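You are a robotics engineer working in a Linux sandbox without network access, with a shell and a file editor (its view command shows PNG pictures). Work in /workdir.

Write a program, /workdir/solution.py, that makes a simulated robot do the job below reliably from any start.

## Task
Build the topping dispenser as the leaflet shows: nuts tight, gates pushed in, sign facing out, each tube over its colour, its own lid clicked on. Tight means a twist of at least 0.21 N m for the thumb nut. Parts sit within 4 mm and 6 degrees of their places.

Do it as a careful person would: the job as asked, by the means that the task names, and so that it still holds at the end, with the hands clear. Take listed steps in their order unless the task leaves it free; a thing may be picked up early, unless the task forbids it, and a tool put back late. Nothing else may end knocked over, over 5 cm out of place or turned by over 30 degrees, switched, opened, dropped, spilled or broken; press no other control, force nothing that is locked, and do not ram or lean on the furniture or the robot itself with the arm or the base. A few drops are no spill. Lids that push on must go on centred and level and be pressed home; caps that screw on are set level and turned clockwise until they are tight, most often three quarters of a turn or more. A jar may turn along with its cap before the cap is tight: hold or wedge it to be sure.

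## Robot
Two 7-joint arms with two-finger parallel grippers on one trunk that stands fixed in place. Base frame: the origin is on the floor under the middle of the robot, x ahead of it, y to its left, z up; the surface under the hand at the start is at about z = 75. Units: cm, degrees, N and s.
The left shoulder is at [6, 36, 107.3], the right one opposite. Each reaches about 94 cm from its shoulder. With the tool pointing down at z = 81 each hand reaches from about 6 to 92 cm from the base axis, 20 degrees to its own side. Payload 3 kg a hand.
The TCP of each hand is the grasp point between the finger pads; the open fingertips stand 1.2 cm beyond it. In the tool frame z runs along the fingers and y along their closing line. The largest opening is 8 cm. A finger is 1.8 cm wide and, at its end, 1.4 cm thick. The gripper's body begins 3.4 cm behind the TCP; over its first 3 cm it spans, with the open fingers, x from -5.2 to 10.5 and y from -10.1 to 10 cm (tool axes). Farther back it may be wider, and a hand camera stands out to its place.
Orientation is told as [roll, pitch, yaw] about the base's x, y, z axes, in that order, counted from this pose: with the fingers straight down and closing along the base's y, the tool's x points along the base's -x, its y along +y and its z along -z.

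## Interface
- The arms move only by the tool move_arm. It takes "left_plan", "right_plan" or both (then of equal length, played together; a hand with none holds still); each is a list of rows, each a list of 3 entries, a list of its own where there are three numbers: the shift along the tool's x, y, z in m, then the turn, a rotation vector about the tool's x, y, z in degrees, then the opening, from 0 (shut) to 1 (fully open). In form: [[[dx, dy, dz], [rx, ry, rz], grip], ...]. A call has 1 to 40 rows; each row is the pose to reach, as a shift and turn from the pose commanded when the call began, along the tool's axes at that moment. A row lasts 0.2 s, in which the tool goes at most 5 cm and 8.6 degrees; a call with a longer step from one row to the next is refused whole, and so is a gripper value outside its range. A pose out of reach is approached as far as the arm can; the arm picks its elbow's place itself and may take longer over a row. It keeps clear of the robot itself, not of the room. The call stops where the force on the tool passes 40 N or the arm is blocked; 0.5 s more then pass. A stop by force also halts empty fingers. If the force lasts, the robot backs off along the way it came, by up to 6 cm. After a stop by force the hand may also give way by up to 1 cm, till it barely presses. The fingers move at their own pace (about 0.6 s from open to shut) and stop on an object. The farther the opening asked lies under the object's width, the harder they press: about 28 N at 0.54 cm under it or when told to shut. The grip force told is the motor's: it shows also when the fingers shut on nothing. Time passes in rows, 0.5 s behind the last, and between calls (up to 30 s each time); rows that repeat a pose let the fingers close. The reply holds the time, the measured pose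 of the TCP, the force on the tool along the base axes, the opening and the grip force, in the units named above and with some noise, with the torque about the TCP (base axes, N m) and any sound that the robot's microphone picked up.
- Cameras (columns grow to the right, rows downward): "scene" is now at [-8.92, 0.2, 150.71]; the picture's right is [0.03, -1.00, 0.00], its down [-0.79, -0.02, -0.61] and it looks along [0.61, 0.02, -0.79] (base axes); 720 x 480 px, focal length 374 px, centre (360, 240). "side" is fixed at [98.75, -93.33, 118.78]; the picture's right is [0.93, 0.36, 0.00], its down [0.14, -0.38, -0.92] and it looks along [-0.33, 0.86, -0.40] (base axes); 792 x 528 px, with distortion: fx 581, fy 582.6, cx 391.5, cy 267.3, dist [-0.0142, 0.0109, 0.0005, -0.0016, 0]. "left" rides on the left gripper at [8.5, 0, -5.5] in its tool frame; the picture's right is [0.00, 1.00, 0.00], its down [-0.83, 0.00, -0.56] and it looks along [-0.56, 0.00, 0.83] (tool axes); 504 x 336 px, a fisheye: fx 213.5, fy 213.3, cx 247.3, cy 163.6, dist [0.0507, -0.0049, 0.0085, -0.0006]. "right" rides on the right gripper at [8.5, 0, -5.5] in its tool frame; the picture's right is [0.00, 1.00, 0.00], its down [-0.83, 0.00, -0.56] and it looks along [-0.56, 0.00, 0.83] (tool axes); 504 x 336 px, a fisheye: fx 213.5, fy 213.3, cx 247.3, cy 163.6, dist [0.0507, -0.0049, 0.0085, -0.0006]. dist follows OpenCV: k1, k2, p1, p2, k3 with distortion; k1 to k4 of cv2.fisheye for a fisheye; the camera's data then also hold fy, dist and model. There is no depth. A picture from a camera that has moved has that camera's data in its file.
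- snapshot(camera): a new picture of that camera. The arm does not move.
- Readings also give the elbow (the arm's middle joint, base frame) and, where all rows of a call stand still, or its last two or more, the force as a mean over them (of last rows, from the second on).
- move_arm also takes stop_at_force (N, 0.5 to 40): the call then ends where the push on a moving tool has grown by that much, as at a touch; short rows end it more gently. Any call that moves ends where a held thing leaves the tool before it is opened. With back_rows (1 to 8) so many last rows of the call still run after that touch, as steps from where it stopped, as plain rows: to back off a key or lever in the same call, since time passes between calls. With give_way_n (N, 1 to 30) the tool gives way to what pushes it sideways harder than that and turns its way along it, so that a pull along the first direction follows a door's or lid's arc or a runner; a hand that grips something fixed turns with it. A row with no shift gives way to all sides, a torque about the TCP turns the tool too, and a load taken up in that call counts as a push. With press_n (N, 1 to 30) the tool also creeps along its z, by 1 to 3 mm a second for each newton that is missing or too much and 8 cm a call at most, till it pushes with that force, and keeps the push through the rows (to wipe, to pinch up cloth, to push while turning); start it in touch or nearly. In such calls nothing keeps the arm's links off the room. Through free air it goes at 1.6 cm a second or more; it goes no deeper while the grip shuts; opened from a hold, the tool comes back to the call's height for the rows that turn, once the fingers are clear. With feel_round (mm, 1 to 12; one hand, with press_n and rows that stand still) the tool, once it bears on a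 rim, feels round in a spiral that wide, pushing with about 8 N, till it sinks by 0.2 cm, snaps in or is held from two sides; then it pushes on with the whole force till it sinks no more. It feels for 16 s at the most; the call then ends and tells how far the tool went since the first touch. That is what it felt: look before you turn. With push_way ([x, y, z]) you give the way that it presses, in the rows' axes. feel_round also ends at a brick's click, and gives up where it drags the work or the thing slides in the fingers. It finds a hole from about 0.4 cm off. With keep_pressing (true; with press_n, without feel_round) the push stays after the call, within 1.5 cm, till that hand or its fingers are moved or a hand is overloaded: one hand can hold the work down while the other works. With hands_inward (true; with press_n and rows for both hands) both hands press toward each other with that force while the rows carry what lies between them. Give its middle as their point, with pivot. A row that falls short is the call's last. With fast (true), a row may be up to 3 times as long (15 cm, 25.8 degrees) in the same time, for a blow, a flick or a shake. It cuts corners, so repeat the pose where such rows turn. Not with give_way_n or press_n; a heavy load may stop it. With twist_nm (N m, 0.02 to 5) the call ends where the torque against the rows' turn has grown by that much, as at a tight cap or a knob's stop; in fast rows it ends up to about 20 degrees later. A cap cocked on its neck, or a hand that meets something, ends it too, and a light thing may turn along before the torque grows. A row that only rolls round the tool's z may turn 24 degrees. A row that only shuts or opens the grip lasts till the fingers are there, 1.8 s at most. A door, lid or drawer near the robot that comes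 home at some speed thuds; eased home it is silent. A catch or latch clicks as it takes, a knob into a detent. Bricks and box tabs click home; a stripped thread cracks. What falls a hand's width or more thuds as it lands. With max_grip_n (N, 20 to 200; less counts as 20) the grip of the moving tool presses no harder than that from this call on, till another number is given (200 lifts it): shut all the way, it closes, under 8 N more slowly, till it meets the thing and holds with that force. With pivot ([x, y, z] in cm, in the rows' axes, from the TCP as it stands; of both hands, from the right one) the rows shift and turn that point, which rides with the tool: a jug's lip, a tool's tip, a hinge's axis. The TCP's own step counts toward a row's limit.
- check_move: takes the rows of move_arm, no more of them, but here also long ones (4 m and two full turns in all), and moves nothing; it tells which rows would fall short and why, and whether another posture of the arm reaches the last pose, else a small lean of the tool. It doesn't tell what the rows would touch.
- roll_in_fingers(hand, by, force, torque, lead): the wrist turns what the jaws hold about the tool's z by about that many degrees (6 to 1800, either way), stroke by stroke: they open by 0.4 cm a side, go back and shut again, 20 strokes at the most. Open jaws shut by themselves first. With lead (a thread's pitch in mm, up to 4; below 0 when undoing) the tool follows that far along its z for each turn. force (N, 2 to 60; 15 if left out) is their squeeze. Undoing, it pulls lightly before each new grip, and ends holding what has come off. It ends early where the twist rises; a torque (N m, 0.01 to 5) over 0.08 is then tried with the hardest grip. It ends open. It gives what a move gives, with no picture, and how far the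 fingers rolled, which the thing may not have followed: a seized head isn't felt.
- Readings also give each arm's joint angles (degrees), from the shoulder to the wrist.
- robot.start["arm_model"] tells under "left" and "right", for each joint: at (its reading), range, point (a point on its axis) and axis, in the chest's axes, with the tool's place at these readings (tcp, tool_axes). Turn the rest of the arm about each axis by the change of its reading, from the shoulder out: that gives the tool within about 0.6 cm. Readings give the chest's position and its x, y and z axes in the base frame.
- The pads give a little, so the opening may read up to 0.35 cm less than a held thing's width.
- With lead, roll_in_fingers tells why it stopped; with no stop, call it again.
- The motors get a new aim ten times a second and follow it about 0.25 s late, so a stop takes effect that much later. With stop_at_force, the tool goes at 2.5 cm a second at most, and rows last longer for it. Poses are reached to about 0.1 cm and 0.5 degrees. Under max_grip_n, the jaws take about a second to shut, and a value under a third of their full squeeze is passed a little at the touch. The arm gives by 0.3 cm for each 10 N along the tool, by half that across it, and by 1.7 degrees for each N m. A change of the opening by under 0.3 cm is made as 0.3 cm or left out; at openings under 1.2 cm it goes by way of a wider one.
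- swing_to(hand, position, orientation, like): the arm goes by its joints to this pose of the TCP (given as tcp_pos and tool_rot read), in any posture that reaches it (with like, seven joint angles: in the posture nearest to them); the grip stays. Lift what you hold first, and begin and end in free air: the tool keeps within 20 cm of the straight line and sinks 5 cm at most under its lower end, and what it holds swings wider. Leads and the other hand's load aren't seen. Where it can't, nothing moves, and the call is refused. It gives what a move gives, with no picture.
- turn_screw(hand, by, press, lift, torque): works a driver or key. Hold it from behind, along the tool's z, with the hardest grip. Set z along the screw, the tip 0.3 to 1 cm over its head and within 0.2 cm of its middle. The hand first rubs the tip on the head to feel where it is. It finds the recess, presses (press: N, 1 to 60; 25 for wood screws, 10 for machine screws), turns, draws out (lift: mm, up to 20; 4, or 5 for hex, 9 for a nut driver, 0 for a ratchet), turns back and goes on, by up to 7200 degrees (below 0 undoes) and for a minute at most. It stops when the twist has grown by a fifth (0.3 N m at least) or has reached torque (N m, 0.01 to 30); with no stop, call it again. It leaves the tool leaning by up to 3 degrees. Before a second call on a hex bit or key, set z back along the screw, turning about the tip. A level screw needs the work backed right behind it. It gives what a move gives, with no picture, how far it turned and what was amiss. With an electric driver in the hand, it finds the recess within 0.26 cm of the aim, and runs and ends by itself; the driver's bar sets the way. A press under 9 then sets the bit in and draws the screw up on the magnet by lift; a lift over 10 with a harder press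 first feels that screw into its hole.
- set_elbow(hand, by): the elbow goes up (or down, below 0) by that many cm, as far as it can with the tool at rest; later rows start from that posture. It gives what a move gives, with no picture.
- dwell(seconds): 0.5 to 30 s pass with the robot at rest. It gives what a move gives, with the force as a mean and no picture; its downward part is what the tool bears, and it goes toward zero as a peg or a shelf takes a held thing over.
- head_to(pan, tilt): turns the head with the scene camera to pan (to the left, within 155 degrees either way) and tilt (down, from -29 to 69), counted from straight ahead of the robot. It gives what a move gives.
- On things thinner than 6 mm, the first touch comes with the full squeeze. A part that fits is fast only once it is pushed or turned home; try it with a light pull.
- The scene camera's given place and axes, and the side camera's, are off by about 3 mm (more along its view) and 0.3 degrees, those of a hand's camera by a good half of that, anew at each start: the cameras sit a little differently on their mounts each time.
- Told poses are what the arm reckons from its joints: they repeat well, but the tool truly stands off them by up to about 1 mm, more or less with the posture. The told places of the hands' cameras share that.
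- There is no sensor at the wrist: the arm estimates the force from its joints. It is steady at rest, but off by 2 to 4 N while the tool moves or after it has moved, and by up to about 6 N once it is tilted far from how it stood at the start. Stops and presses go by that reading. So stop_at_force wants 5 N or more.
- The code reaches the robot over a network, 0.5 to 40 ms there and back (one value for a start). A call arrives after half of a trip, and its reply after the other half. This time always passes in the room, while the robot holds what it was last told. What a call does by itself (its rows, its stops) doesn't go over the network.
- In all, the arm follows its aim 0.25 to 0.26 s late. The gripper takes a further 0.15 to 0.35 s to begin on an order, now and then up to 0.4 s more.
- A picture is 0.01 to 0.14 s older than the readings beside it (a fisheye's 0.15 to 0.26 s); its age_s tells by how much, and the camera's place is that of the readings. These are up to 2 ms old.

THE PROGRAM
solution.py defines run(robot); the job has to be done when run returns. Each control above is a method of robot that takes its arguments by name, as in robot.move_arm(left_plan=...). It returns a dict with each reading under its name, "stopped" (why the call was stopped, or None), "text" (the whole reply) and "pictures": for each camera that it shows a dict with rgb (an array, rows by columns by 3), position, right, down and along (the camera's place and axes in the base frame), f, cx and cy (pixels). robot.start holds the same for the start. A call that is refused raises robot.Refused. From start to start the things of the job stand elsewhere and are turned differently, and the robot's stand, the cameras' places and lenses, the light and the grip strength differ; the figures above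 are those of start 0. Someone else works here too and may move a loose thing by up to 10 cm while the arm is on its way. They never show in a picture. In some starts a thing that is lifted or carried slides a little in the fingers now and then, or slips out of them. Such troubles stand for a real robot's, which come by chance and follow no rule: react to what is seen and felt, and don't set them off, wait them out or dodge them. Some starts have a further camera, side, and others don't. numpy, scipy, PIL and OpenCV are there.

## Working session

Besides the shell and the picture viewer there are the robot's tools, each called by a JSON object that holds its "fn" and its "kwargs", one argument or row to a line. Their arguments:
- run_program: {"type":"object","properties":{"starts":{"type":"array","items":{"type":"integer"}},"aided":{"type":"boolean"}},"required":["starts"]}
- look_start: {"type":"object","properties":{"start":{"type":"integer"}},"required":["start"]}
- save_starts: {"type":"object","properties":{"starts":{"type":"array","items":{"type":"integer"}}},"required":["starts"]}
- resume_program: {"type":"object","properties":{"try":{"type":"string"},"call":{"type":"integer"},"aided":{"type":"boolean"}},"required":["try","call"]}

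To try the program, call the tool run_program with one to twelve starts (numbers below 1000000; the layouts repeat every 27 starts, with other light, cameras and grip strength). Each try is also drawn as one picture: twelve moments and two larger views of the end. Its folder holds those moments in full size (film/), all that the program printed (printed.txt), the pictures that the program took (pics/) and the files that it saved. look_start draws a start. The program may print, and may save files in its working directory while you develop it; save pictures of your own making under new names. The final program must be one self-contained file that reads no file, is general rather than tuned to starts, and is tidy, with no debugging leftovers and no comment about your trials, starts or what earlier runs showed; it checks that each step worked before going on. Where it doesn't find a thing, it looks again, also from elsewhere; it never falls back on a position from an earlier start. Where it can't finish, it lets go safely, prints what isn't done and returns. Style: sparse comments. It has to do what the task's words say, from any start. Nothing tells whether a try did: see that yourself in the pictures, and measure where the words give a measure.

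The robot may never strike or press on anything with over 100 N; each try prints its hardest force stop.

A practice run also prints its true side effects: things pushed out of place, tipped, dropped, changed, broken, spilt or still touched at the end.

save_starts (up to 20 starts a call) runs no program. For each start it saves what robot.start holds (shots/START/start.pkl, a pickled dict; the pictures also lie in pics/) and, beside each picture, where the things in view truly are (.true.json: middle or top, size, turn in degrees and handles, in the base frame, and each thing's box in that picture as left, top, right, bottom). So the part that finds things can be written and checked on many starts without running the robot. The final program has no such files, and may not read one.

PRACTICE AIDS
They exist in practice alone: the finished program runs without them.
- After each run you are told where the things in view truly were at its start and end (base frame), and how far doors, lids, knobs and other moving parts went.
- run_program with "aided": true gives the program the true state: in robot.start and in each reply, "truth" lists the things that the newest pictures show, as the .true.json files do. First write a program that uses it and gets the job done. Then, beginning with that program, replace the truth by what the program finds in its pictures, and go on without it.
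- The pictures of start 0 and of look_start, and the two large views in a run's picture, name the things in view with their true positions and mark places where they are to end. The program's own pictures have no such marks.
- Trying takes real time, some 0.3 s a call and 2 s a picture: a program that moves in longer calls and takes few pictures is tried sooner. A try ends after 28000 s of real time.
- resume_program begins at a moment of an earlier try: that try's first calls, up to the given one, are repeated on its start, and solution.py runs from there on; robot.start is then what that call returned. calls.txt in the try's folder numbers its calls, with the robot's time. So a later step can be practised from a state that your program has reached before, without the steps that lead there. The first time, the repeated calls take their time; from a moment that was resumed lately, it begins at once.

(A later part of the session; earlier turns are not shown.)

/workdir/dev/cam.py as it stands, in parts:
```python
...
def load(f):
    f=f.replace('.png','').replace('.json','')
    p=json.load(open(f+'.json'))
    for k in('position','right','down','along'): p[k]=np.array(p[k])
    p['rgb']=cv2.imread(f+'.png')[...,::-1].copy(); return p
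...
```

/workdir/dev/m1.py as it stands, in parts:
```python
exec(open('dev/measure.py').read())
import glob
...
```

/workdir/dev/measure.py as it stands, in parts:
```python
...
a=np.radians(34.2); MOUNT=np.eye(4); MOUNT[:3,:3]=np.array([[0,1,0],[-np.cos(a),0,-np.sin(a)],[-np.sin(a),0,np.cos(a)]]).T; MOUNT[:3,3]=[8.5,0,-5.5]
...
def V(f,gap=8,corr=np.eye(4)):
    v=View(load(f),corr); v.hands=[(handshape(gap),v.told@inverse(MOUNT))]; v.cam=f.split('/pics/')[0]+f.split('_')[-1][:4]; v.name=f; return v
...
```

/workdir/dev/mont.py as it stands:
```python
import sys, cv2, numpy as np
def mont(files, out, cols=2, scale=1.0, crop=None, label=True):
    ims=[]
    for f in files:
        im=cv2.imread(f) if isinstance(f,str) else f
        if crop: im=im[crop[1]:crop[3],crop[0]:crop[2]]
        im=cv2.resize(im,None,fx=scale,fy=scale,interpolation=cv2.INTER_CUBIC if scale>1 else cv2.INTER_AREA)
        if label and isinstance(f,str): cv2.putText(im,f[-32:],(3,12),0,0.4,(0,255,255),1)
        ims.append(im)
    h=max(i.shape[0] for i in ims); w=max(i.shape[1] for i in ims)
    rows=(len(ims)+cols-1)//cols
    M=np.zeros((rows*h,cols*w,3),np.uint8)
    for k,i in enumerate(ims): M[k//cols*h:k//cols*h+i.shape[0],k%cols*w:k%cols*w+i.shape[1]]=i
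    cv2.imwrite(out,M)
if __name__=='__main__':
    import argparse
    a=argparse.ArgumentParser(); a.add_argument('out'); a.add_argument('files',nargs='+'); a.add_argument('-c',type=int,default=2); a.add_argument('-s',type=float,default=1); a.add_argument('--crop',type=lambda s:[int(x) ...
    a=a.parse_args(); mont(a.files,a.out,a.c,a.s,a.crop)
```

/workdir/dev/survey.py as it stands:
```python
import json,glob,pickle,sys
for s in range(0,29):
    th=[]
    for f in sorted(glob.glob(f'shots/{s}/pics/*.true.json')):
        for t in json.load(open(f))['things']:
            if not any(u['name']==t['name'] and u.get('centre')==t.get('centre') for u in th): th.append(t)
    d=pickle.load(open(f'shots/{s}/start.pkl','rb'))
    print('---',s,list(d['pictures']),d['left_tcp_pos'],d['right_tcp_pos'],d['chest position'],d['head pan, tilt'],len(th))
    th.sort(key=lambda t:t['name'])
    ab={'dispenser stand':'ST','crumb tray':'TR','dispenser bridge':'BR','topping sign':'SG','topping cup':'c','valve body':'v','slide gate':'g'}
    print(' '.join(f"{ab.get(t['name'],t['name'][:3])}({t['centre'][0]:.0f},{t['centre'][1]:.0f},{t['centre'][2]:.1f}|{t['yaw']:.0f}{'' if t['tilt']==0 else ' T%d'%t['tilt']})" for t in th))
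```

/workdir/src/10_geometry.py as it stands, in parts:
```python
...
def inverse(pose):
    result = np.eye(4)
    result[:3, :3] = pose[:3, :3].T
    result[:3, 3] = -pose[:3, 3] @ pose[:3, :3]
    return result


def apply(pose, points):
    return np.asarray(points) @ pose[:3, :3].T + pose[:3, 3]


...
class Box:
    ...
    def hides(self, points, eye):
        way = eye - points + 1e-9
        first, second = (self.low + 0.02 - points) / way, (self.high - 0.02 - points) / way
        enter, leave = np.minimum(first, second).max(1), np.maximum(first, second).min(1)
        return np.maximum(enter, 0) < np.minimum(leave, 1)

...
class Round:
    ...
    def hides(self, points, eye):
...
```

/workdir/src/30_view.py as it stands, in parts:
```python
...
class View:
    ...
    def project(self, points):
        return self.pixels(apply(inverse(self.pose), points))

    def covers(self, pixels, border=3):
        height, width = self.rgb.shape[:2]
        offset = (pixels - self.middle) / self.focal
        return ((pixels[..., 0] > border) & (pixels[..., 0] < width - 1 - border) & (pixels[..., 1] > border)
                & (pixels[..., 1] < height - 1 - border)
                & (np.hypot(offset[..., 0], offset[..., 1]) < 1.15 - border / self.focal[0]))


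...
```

View /workdir/start0/pics/000_scene.png

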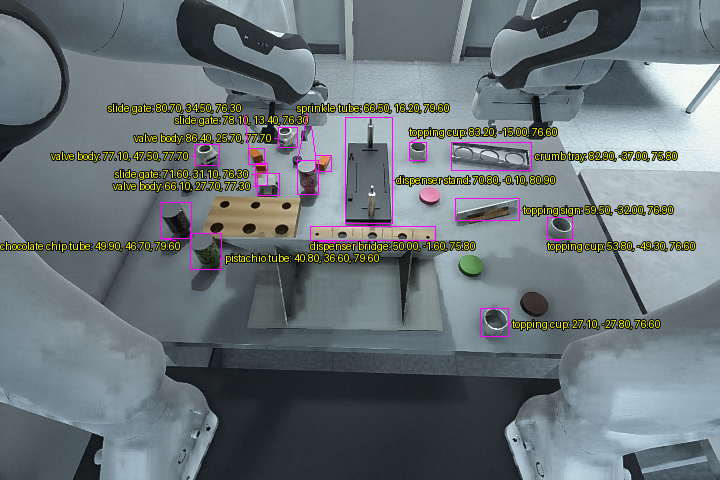

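```bash
cd /workdir && python dev/mont.py view/a.png $(ls runs/008_start0/pics/0*t.png | grep -v 000_) -c 4 && python dev/survey.py | head -54 | cut -c1-520; cat runs/008_start0/pics/003_left.json
```

```text
--- 0 ['scene', 'right', 'left', 'side'] [58.6, 18.63, 99.85] [58.85, -30.78, 102.2] [-0.0, -0.01, 107.29] [1.6, 52.3] 16
cho(50,47,79.6|102) TR(83,-37,75.8|-98) BR(50,-2,75.8|90) ST(71,-0,80.9|-179) pis(41,37,79.6|-9) g(72,31,76.3|95) g(78,13,76.3|-102) g(81,34,76.3|-59) spr(66,16,79.6|-163) c(27,-28,76.6|-10) c(54,-49,76.6|108) c(83,-15,76.6|-126) SG(60,-32,76.9|109) v(66,28,77.3|3 T57) v(77,48,77.7|-47) v(86,26,77.7|61)
--- 1 ['scene', 'right', 'left', 'side'] [50.3, 17.93, 103.85] [56.55, -33.41, 107.1] [0.01, -0.01, 107.29] [2.9, 48.6] 16
cho(64,62,79.6|114) TR(74,-23,75.8|87) BR(58,10,75.8|86) ST(81,12,80.9|29) pis(55,39,80.3|90) g(72,37,76.3|91) g(84,48,76.3|142) g(81,36,76.3|-86) spr(55,31,80.3|90) c(63,-40,76.6|-9) c(87,-10,76.6|-156) c(91,-19,76.6|-106) SG(62,-19,76.9|70) v(76,56,77.7|18) v(50,57,77.7|-54) v(94,33,77.7|-155)
--- 2 ['scene', 'right', 'left', 'side'] [48.7, 19.12, 106.09] [46.27, -26.89, 103.8] [-0.01, 0.02, 107.31] [5.8, 50.1] 16
cho(43,52,79.6|-75) TR(92,-24,75.8|122) BR(58,3,75.8|90) ST(69,-0,80.9|87) pis(56,54,79.6|82) g(80,27,76.3|-102) g(86,50,76.3|-169) g(84,20,76.3|-64) spr(90,35,79.6|-22) c(58,-42,76.6|-127) c(82,6,76.6|-176) c(43,-32,76.6|101) SG(74,-30,76.9|62) v(76,23,77.4|-170 T90) v(46,44,77.7|92) v(75,36,77.7|-105)
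--- 3 ['scene', 'right', 'left', 'side'] [53.36, 13.39, 102.63] [54.95, -40.99, 106.38] [-0.0, 0.01, 107.3] [7.9, 51.0] 16
cho(46,54,79.6|-83) TR(74,-25,75.8|-96) BR(50,8,75.8|83) ST(75,8,80.9|48) pis(68,47,79.6|-106) g(70,37,76.3|116) g(40,47,76.3|-66) g(72,56,76.3|-27) spr(58,58,79.6|71) c(50,-39,76.6|88) c(34,-19,76.6|21) c(43,-22,76.6|-149) SG(62,-24,76.9|108) v(58,31,78.3|90) v(39,39,77.7|153) v(83,41,77.7|-113)
--- 4 ['scene', 'right', 'left', 'side'] [50.84, 23.66, 107.36] [65.4, -18.93, 100.03] [0.0, -0.0, 107.29] [-7.2, 47.3] 16
cho(63,-66,79.6|19) TR(53,24,75.8|11) BR(81,-18,75.8|-92) ST(68,-18,80.9|-97) pis(91,-58,79.6|-17) g(46,-20,76.3|97) g(40,-24,76.3|-6) g(44,-33,76.3|4) spr(78,-40,80.3|-92) c(70,27,76.6|-10) c(43,1,76.6|-96) c(76,19,76.6|176) SG(68,10,76.9|-94) v(70,-39,78.3|-92) v(75,-70,77.7|34) v(40,-41,77.7|21)
--- 5 ['scene', 'right', 'left', 'side'] [40.54, 6.26, 107.93] [43.86, -35.77, 100.22] [-0.0, -0.0, 107.29] [3.9, 50.4] 16
cho(73,30,79.6|26) TR(77,-34,75.8|-61) BR(49,4,75.8|87) ST(84,-10,80.9|-9) pis(62,55,77.5|167 T90) g(63,16,76.3|-81) g(81,32,76.3|-6) g(46,52,76.3|82) spr(50,26,80.3|90) c(34,-36,76.6|26) c(56,-44,76.6|150) c(62,7,76.6|-176) SG(62,-29,76.9|110) v(71,9,77.7|-178) v(71,42,77.7|8) v(41,34,77.7|-163)
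--- 6 ['scene', 'right', 'left', 'side'] [66.18, 14.9, 107.29] [50.89, -25.86, 101.38] [0.0, 0.0, 107.31] [3.9, 50.2] 16
cho(57,54,79.6|79) TR(71,-25,75.8|90) BR(50,2,75.8|80) ST(67,8,80.9|92) pis(73,57,79.6|-131) g(40,42,76.3|134) g(77,43,76.3|97) g(82,51,76.3|-99) spr(49,30,80.3|88) c(40,-22,76.6|85) c(54,-26,76.6|148) c(80,-8,76.6|-154) SG(62,-26,76.9|95) v(68,35,77.7|-171) v(68,49,77.7|-82) v(46,55,77.7|67)
--- 7 ['scene', 'right', 'left', 'side'] [56.28, 15.24, 100.01] [60.88, -31.92, 101.64] [0.0, 0.02, 107.3] [-15.7, 49.8] 16
cho(88,-59,79.6|-13) TR(46,2,75.8|-118) BR(75,-23,75.8|-90) ST(63,-21,80.9|-88) pis(69,-75,79.6|-40) g(52,-75,76.3|-88) g(51,-29,76.3|-111) g(47,-59,76.3|-142) spr(44,-48,79.6|83) c(53,20,76.6|-110) c(75,1,76.6|148) c(50,-16,76.6|103) SG(64,8,76.9|-85) v(66,-46,78.3|-89) v(56,-48,77.7|-25) v(87,-71,77.7|108)
--- 8 ['scene', 'right', 'left', 'side'] [48.92, 23.43, 105.1] [46.55, -26.15, 108.38] [-0.01, 0.02, 107.31] [6.8, 51.7] 16
cho(72,42,79.6|-63) TR(86,-24,75.8|-89) BR(50,8,75.8|86) ST(63,7,80.9|91) pis(70,52,79.6|166) g(86,3,76.3|-117) g(81,19,76.3|103) g(87,34,76.3|148) spr(54,33,80.3|89) c(47,-41,76.6|25) c(77,-2,76.6|-151) c(34,-13,76.6|115) SG(60,-21,76.9|62) v(34,47,77.7|122) v(83,54,77.7|-89) v(45,42,77.7|157)
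--- 9 ['scene', 'right', 'left', 'side'] [58.25, 17.93, 105.87] [53.05, -29.95, 106.59] [-0.01, 0.0, 107.29] [-11.0, 49.3] 16
cho(52,-76,79.6|-169) TR(45,5,75.8|165) BR(71,-24,75.8|-93) ST(57,-19,80.9|-90) pis(74,-72,79.6|-97) g(55,-53,76.3|-80) g(39,-34,76.3|-113) g(48,-63,76.3|153) spr(75,-46,80.3|-90) c(70,23,76.6|-87) c(76,30,76.6|176) c(43,-18,76.6|-82) SG(65,7,76.9|-89) v(41,-56,77.7|-177) v(62,-77,77.7|157) v(53,-42,77.7|96)
--- 10 ['scene', 'right', 'left', 'side'] [55.1, 14.96, 99.49] [45.08, -27.31, 105.24] [-0.0, -0.01, 107.3] [5.6, 50.5] 16
cho(50,61,79.6|16) TR(83,-14,75.8|-119) BR(50,8,75.8|90) ST(63,7,80.9|80) pis(70,34,79.6|-69) g(80,29,76.3|-125) g(38,47,76.3|-149) g(83,15,76.3|87) spr(50,31,80.3|90) c(60,-37,76.6|-138) c(55,-19,76.6|55) c(52,-28,76.6|173) SG(65,-23,76.9|98) v(73,48,77.7|-49) v(58,57,77.7|177) v(65,48,77.7|-3)
--- 11 ['scene', 'right', 'left', 'side'] [57.59, 14.05, 100.64] [59.31, -34.77, 107.0] [-0.0, -0.01, 107.29] [0.5, 47.7] 16
cho(57,42,80.3|86) TR(89,-34,75.8|-77) BR(55,3,75.8|90) ST(67,5,80.9|88) pis(42,38,79.6|130) g(88,26,76.3|73) g(81,51,76.3|153) g(49,48,76.3|-174) spr(56,26,80.3|86) c(42,-19,76.6|3) c(56,-37,76.6|-31) c(65,-16,76.6|90) SG(68,-28,76.9|117) v(79,3,77.7|-28) v(83,38,77.7|-18) v(73,56,77.7|142)
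--- 12 ['scene', 'right', 'left', 'side'] [51.9, 22.01, 108.95] [51.05, -21.5, 105.22] [-0.01, 0.01, 107.29] [3.7, 50.9] 16
cho(78,60,79.6|-55) TR(80,-29,75.8|-117) BR(53,10,75.8|89) ST(65,8,80.9|90) pis(50,39,80.3|90) g(79,24,76.3|32) g(79,49,76.3|-89) g(66,46,76.3|168) spr(37,41,79.6|115) c(77,-10,76.6|22) c(46,-28,76.6|-70) c(31,-18,76.6|22) SG(56,-21,76.9|85) v(50,56,77.4|12 T55) v(32,51,77.7|-108) v(76,11,77.7|20)
--- 13 ['scene', 'right', 'left', 'side'] [60.45, 23.37, 106.09] [52.3, -32.9, 109.6] [-0.01, 0.01, 107.3] [6.1, 51.4] 16
cho(64,30,79.6|81) TR(70,-24,75.8|97) BR(61,3,75.8|-179) ST(74,18,80.9|-178) pis(80,45,79.6|176) g(49,24,76.3|-68) g(49,60,76.3|48) g(70,50,76.3|99) spr(50,31,80.3|90) c(52,-40,76.6|66) c(45,-20,76.6|30) c(82,-9,76.6|-13) SG(60,-23,76.9|87) v(67,42,77.7|8) v(79,59,77.7|21) v(38,48,77.7|-28)
--- 14 ['scene', 'right', 'left', 'side'] [51.52, 13.11, 110.31] [52.43, -23.9, 101.83] [-0.01, 0.02, 107.29] [7.5, 50.1] 16
cho(51,48,80.3|93) TR(79,-20,75.8|163) BR(49,8,75.8|87) ST(84,10,80.9|155) pis(51,40,80.3|93) g(71,55,76.3|89) g(62,57,76.3|-124) g(82,46,76.3|112) spr(87,36,79.6|-12) c(48,-32,76.6|96) c(51,-44,76.6|96) c(48,-12,76.6|-21) SG(60,-24,76.9|84) v(77,39,77.7|126) v(39,51,77.7|-84) v(59,48,78.3|93)
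--- 15 ['scene', 'right', 'left', 'side'] [65.02, 12.25, 100.98] [55.31, -42.8, 106.11] [0.0, 0.01, 107.28] [-1.2, 48.1] 16
cho(60,49,79.6|-18) TR(79,-38,75.8|-86) BR(52,-10,75.8|90) ST(81,-5,80.9|43) pis(79,33,79.6|-70) g(68,16,76.3|-88) g(37,31,76.3|122) g(37,42,76.3|-9) spr(65,25,79.6|-120) c(55,-37,76.6|4) c(50,-46,76.6|61) c(61,-4,76.6|-3) SG(64,-33,76.9|63) v(82,18,77.7|115) v(81,44,77.7|-138) v(58,38,78.3|90)
--- 16 ['scene', 'right', 'left', 'side'] [67.45, 17.01, 104.32] [48.84, -27.88, 108.31] [-0.01, -0.0, 107.29] [4.1, 51.5] 16
cho(71,30,79.6|90) TR(83,-14,75.8|-7) BR(50,8,75.8|90) ST(61,7,80.9|87) pis(89,21,79.6|56) g(68,39,76.3|126) g(91,43,76.3|-149) g(80,51,76.3|-28) spr(51,30,80.3|93) c(79,-30,76.6|-176) c(31,-17,76.6|-118) c(44,-26,76.6|153) SG(61,-22,76.9|91) v(40,42,77.7|-135) v(92,30,77.7|-136) v(56,55,77.7|174)
--- 17 ['scene', 'right', 'left', 'side'] [62.68, 29.68, 109.8] [63.01, -26.44, 106.27] [-0.0, 0.0, 107.3] [2.8, 48.5] 16
cho(66,-54,79.6|-114) TR(43,35,75.8|69) BR(76,-2,75.8|-85) ST(62,-5,80.9|-95) pis(52,-27,79.6|25) g(50,-10,76.3|-171) g(42,-40,76.3|8) g(51,-46,76.3|103) spr(90,-41,79.6|146) c(50,17,76.6|-92) c(89,33,76.6|-176) c(46,1,76.6|58) SG(58,29,76.9|-117) v(34,-8,77.7|102) v(59,-42,77.7|-58) v(74,-53,77.7|-92)
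--- 18 ['scene', 'right', 'left', 'side'] [58.88, 14.64, 107.49] [55.04, -39.95, 103.28] [-0.01, 0.0, 107.29] [4.6, 50.2] 16
cho(50,48,80.3|90) TR(78,-21,75.8|-32) BR(51,10,75.8|95) ST(75,5,80.9|37) pis(41,50,79.6|86) g(86,52,76.3|69) g(77,40,76.3|-87) g(76,54,76.3|-177) spr(44,41,79.6|100) c(38,-36,76.6|131) c(48,-26,76.6|66) c(52,-12,76.6|7) SG(61,-26,76.9|100) v(75,28,77.7|-74) v(52,57,77.7|55) v(58,48,78.3|90)
--- 19 ['scene', 'right', 'left', 'side'] [59.04, 17.75, 105.26] [57.46, -38.02, 109.31] [0.02, 0.01, 107.3] [7.9, 52.3] 16
cho(38,55,79.6|163) TR(82,-17,75.8|165) BR(47,8,75.8|92) ST(66,9,80.9|95) pis(50,39,80.3|90) g(83,27,76.3|-168) g(82,36,76.3|177) g(81,45,76.3|-170) spr(39,40,79.6|-120) c(54,-36,76.6|-153) c(46,-23,76.6|62) c(41,-14,76.6|133) SG(61,-19,76.9|95) v(63,62,77.7|100) v(70,54,77.7|176) v(58,48,78.3|90)
--- 20 ['scene', 'right', 'left', 'side'] [40.63, 5.83, 105.52] [45.67, -34.87, 109.3] [-0.01, 0.01, 107.3] [4.0, 51.2] 16
cho(48,59,79.6|-172) TR(86,-11,75.8|-5) BR(50,9,75.8|90) ST(62,6,80.9|86) pis(40,41,79.6|118) g(66,61,76.3|-81) g(83,34,76.3|165) g(70,41,76.3|-134) spr(50,31,80.3|90) c(51,-16,76.6|160) c(60,-45,76.6|173) c(32,-37,76.6|137) SG(64,-22,76.9|110) v(58,31,78.3|90) v(79,23,77.7|-106) v(70,50,77.7|60)
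--- 21 ['scene', 'right', 'left', 'side'] [48.79, 26.39, 101.3] [57.13, -20.84, 109.67] [0.0, 0.0, 107.3] [9.5, 50.6] 16
cho(47,60,79.6|159) TR(80,-26,75.8|-83) BR(50,8,75.8|90) ST(65,8,80.9|90) pis(38,51,79.6|87) g(56,15,76.3|179) g(91,30,76.3|176) g(77,43,76.3|-116) spr(37,41,79.6|162) c(34,-20,76.6|138) c(53,-21,76.6|-11) c(88,6,76.6|-8) SG(65,-27,76.9|121) v(85,18,77.7|165) v(65,58,77.7|56) v(70,35,77.4|-127 T90)
--- 22 ['scene', 'right', 'left', 'side'] [64.65, 11.23, 100.55] [51.74, -35.17, 104.81] [-0.01, 0.01, 107.29] [6.2, 49.4] 16
cho(73,30,79.6|-67) TR(89,-20,75.8|-101) BR(49,4,75.8|90) ST(73,4,80.9|-172) pis(48,60,79.6|-127) g(59,19,76.3|3) g(74,20,76.3|-35) g(72,59,76.3|40) spr(50,39,80.3|159 T1) c(55,-37,76.6|26) c(36,-22,76.6|-126) c(53,-24,76.6|7) SG(65,-16,76.9|114) v(76,39,77.7|122) v(39,44,77.7|-92) v(67,42,77.7|-180)
--- 23 ['scene', 'right', 'left', 'side'] [56.44, 13.72, 99.64] [49.26, -22.68, 103.27] [-0.0, 0.01, 107.3] [-13.5, 47.9] 16
cho(80,-68,79.6|41) TR(48,14,75.8|99) BR(75,-22,75.8|-84) ST(62,-24,80.9|-89) pis(51,-71,79.6|165) g(41,-39,76.3|91) g(58,-72,76.3|-173) g(56,-61,76.3|125) spr(86,-54,79.6|38) c(48,-15,76.6|-81) c(87,2,76.6|-171) c(72,28,76.6|-2) SG(68,7,76.9|-97) v(60,-47,77.7|-38) v(68,-54,78.3|-90) v(70,-70,77.7|-51)
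--- 24 ['scene', 'right', 'left', 'side'] [54.59, 21.14, 101.94] [49.54, -26.7, 105.57] [-0.01, -0.01, 107.32] [3.0, 50.2] 16
cho(43,51,79.6|-177) TR(77,-17,75.8|144) BR(49,4,75.8|93) ST(74,9,80.9|143) pis(39,42,79.6|136) g(73,37,76.3|92) g(75,44,76.3|127) g(68,30,76.3|-69) spr(50,31,80.3|90) c(58,-39,76.6|101) c(40,-12,76.6|-73) c(48,-20,76.6|-51) SG(56,-23,76.9|105) v(66,53,77.7|-86) v(62,61,77.7|-148) v(84,56,77.7|71)
--- 25 ['scene', 'right', 'left', 'side'] [64.86, 13.5, 99.98] [43.94, -30.12, 100.69] [0.01, 0.0, 107.29] [-4.5, 50.7] 16
cho(74,38,79.6|-103) TR(77,-27,75.8|0) BR(50,-10,75.8|89) ST(82,-6,80.9|-32) pis(50,31,80.3|88) g(59,52,76.3|149) g(31,26,76.3|-124) g(83,28,76.3|177) spr(50,23,80.3|88) c(60,-4,76.6|-86) c(50,-35,76.6|-18) c(74,-37,76.6|-26) SG(59,-30,76.9|93) v(87,15,77.7|-45) v(40,44,77.7|102) v(61,12,77.7|-178)
--- 26 ['scene', 'right', 'left', 'side'] [64.06, 25.83, 103.87] [52.13, -25.64, 102.42] [0.0, 0.0, 107.31] [-3.0, 51.6] 16
cho(50,13,79.6|36) TR(82,-43,75.8|-74) BR(84,-8,75.8|99) ST(64,-3,80.9|88) pis(41,33,79.6|46) g(76,39,76.3|59) g(60,49,76.3|-159) g(69,30,76.3|-30) spr(31,36,79.6|-119) c(50,-36,76.6|85) c(49,4,76.6|81) c(50,-8,76.6|136) SG(66,-32,76.9|122) v(58,22,78.3|85) v(76,24,77.7|84) v(87,38,77.7|97)
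{"position": [61.63, 37.97, 112.45], "right": [-0.0009, 1.0, 0.0008], "down": [0.827, 0.0003, 0.5622], "along": [0.5622, 0.0012, -0.827], "f": 213.5, "cx": 247.3, "cy": 163.6, "fy": 213.3, "dist": [0.0507, -0.0049, 0.0085, -0.0006], "model": "fisheye", "age_s": 0.222}
```

View /workdir/view/a.png

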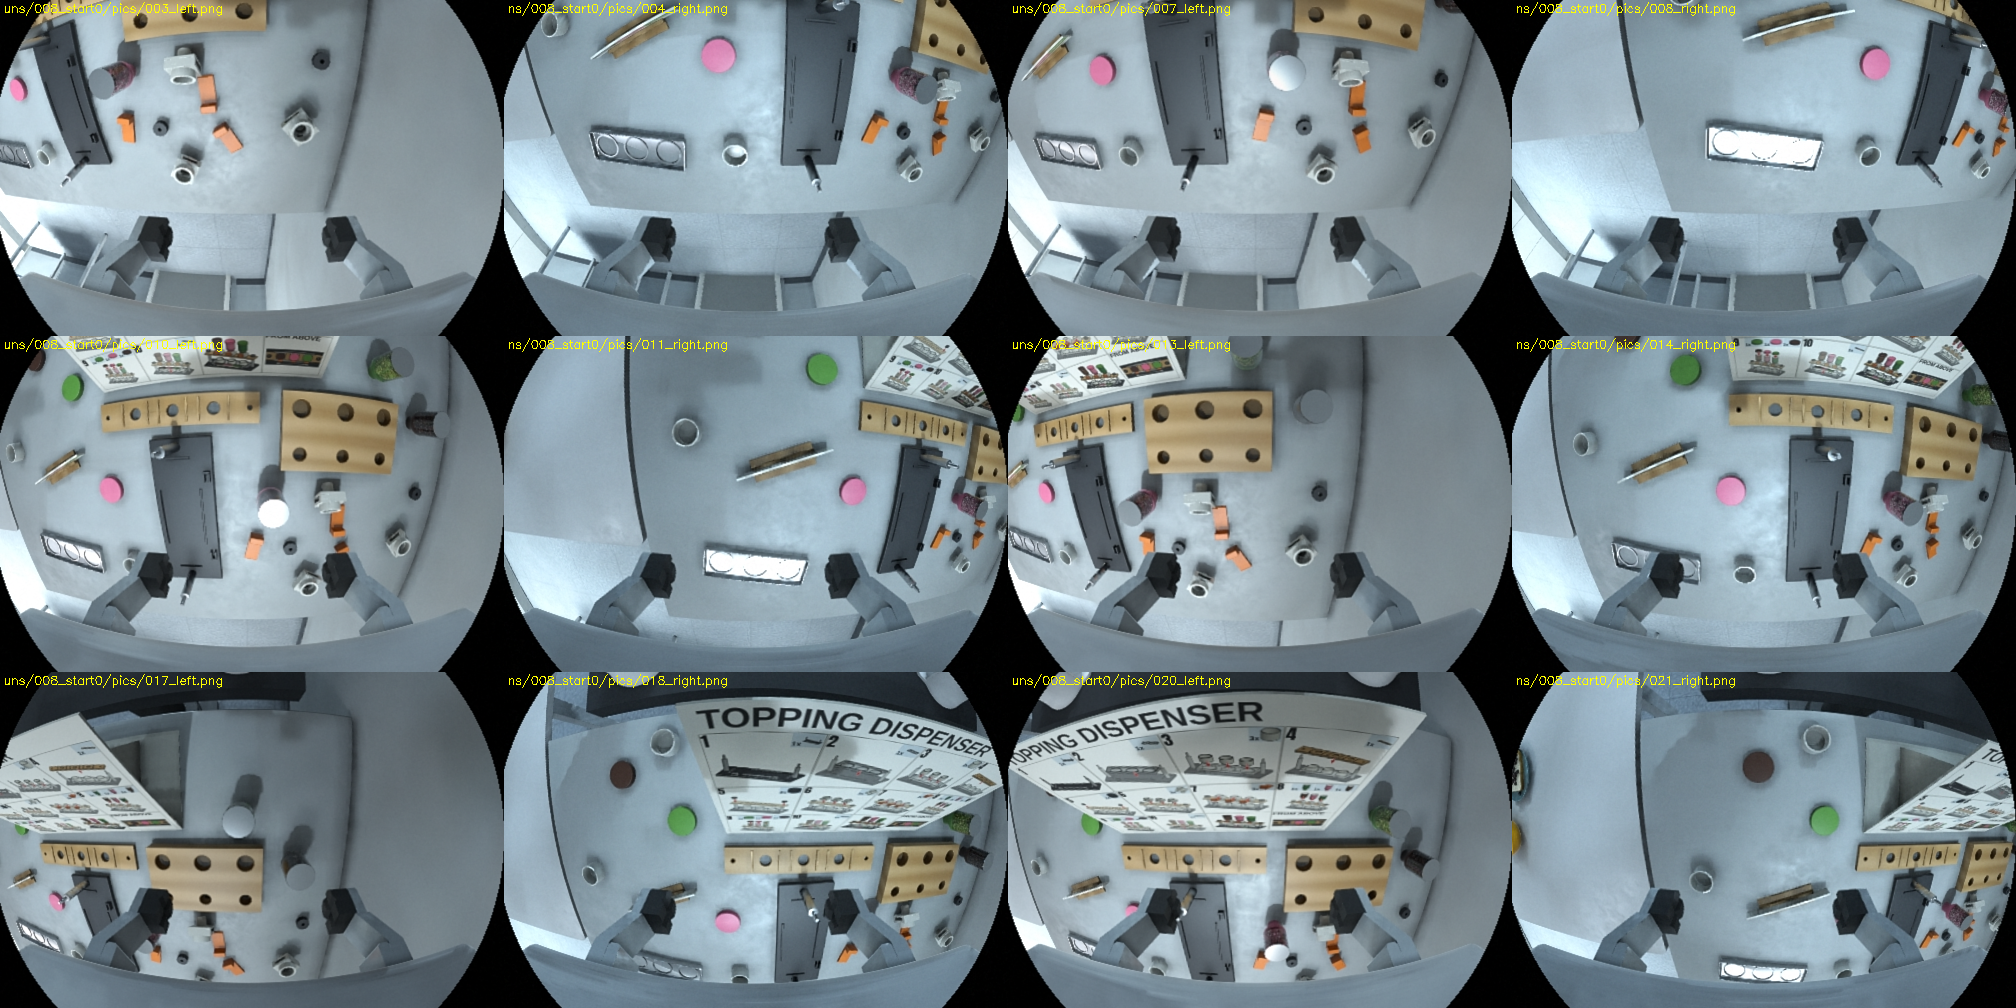

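```bash
cd /workdir && cat > dev/o1.py <<'EOF'
exec(open('dev/measure.py').read())
import glob
ims=[]
for s in (0,1,2,4,5,9,12,14,18,21,23,26):
    views=[V(f) for f in sorted(glob.glob(f'runs/008_start{s}/pics/*t.png')) if '000_' not in f]
    X,Y=np.meshgrid(np.arange(115,5,-.36),np.arange(90,-90,-.36),indexing='ij')
    Pp=np.stack([X,Y,X*0+75.3],-1).astype('f4')
    acc=0;W=1e-12
    for v in views:
        px=v.project(Pp).astype('f4')
        ok=v.covers(px)
        sh,pl=v.hands[0]
        ok&=~sh.hides(apply(inverse(pl),Pp.reshape(-1,3)),apply(inverse(pl),v.eye)).reshape(ok.shape)
        w=ok*(37/np.linalg.norm(Pp-v.eye,axis=-1))**16
        acc=acc+cv2.remap(v.rgb,px,None,cv2.INTER_LINEAR)*w[...,None];W=W+w
    im=(acc/W[...,None])[...,::-1].astype('u1').copy(); cv2.putText(im,str(s),(3,15),0,.5,(0,255,255)); ims.append(im)
mont(ims,'view/a.png',4)
EOF
python dev/o1.py; python -c "
import pickle
d=pickle.load(open('shots/0/start.pkl','rb'))
print(d['arm_model']['left']['range'],d['arm_model']['right']['range'])"
```

```text
[[-164.0, 164.0], [-99.0, 99.0], [-164.0, 164.0], [6.0, 174.0], [-164.0, 164.0], [-33.0, 179.0], [-209.0, 119.0]] [[-164.0, 164.0], [-99.0, 99.0], [-164.0, 164.0], [6.0, 174.0], [-164.0, 164.0], [-33.0, 179.0], [-209.0, 119.0]]
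```

View /workdir/view/a.png

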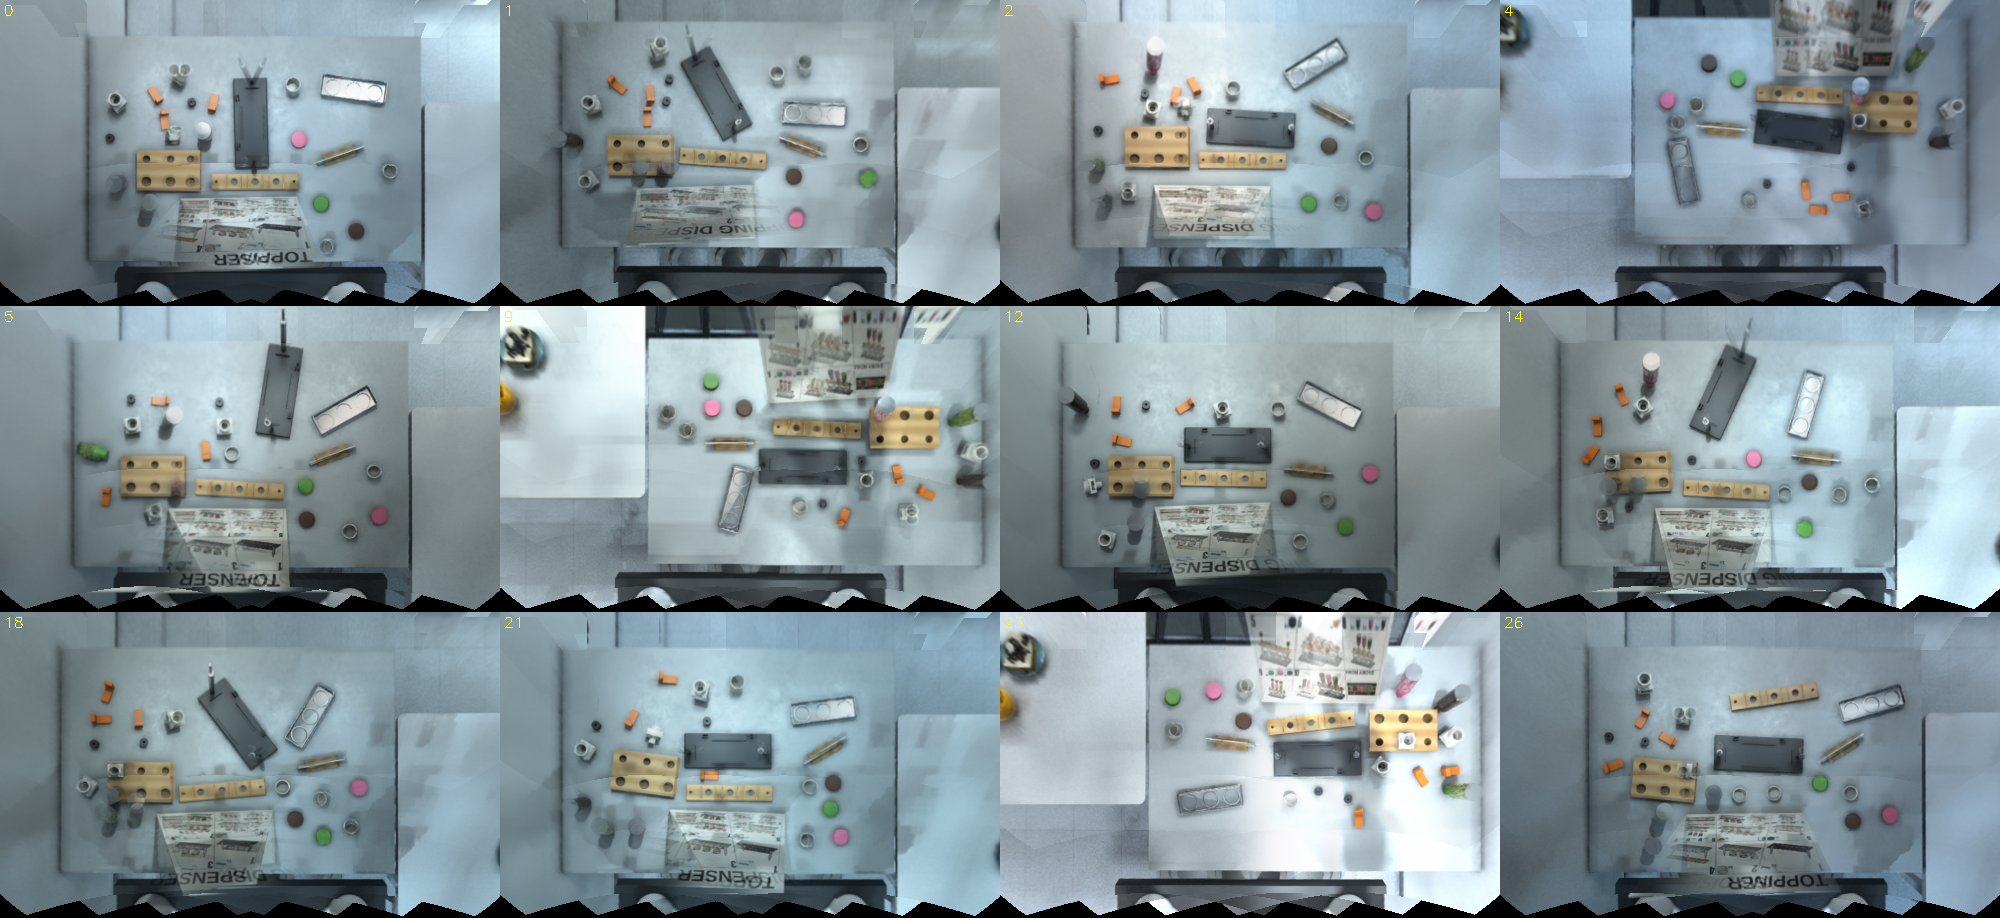

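```bash
cd /workdir && cat > dev/o2.py <<'EOF'
exec(open('dev/measure.py').read())
import glob
A=np.full((700,1400,3),255,np.uint8)
for s in (0,1,2,4,5,9,12,14,18,21,23,26):
    for f in sorted(glob.glob(f'runs/008_start{s}/pics/*t.png')):
        v=V(f); im=v.rgb[:200,80:420]
        med=np.median(im.reshape(-1,3),0)
        L=np.log((im+12)/(med+12)); g=np.abs(cv2.Laplacian(L,cv2.CV_32F,ksize=3)).max(2)+np.abs(cv2.Sobel(L,cv2.CV_32F,1,0)).max(2)+np.abs(cv2.Sobel(L,cv2.CV_32F,0,1)).max(2)
        k=g<.8
        a=(L[...,0]-L[...,1])[k]; b=((L[...,0]+L[...,1])/2-L[...,2])[k]; l=L.mean(2)[k]; c=im[k][:,::-1]
        A[np.clip(550-b*350,0,699).astype(int),np.clip(250+a*350,0,699).astype(int)]=c
        A[np.clip(200-l*200,0,699).astype(int),np.clip(720+np.hypot(a,b)*400,0,1399).astype(int)]=c
for t in np.arange(-.6,1.5,.2):
    cv2.putText(A,'%.1f'%t,(int(250+t*350)-10,690),0,.4,(0,0,0)); cv2.putText(A,'%.1f'%t,(0,int(550-t*350)+4),0,.4,(0,0,0))
    if t>-.01: cv2.putText(A,'%.1f'%t,(int(720+t*400)-10,690),0,.4,(0,0,0))
for t in np.arange(-2.2,1,.2): cv2.putText(A,'%.1f'%t,(1360,int(200-t*200)+4),0,.4,(0,0,0))
cv2.imwrite('view/a.png',A)
EOF
python dev/o2.py; ls runs/005_start17/pics | grep png | tr '\n' ' '
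```

```text
000_left.png 000_right.png 000_scene.png 000_side.png 003_right.png 006_right.png 008_right.png 011_right.png 013_right.png 015_right.png 019_right.png 022_right.png 026_right.png 031_right.png 036_right.png 041_right.png 045_right.png 050_right.png 055_right.png 060_right.png 065_right.png 070_right.png 075_right.png 080_right.png 084_right.png 090_right.png 096_left.png 100_left.png 105_left.png 109_left.png 114_left.png 119_left.png 123_left.png 128_left.png 133_left.png 137_left.png 140_left.png 145_left.png 148_left.png 149_right.png 151_left.png 152_right.png 153_scene.png 
```

View /workdir/view/a.png

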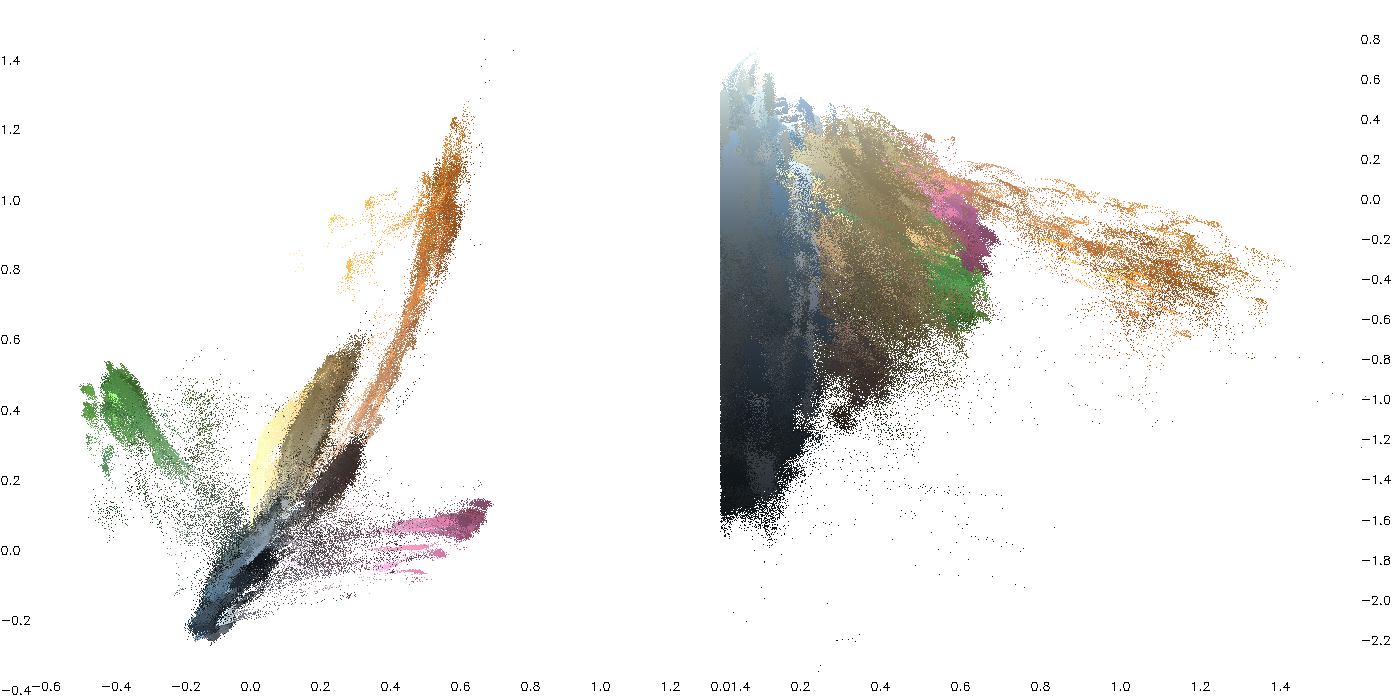

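```bash
cd /workdir && cd runs/005_start17/pics && python ../../../dev/mont.py ../../../view/a.png 008_right.png 013_right.png 026_right.png 036_right.png 050_right.png 060_right.png 070_right.png 080_right.png 096_left.png 109_left.png 119_left.png 128_left.png -c 4
```

```text
(no output)
```

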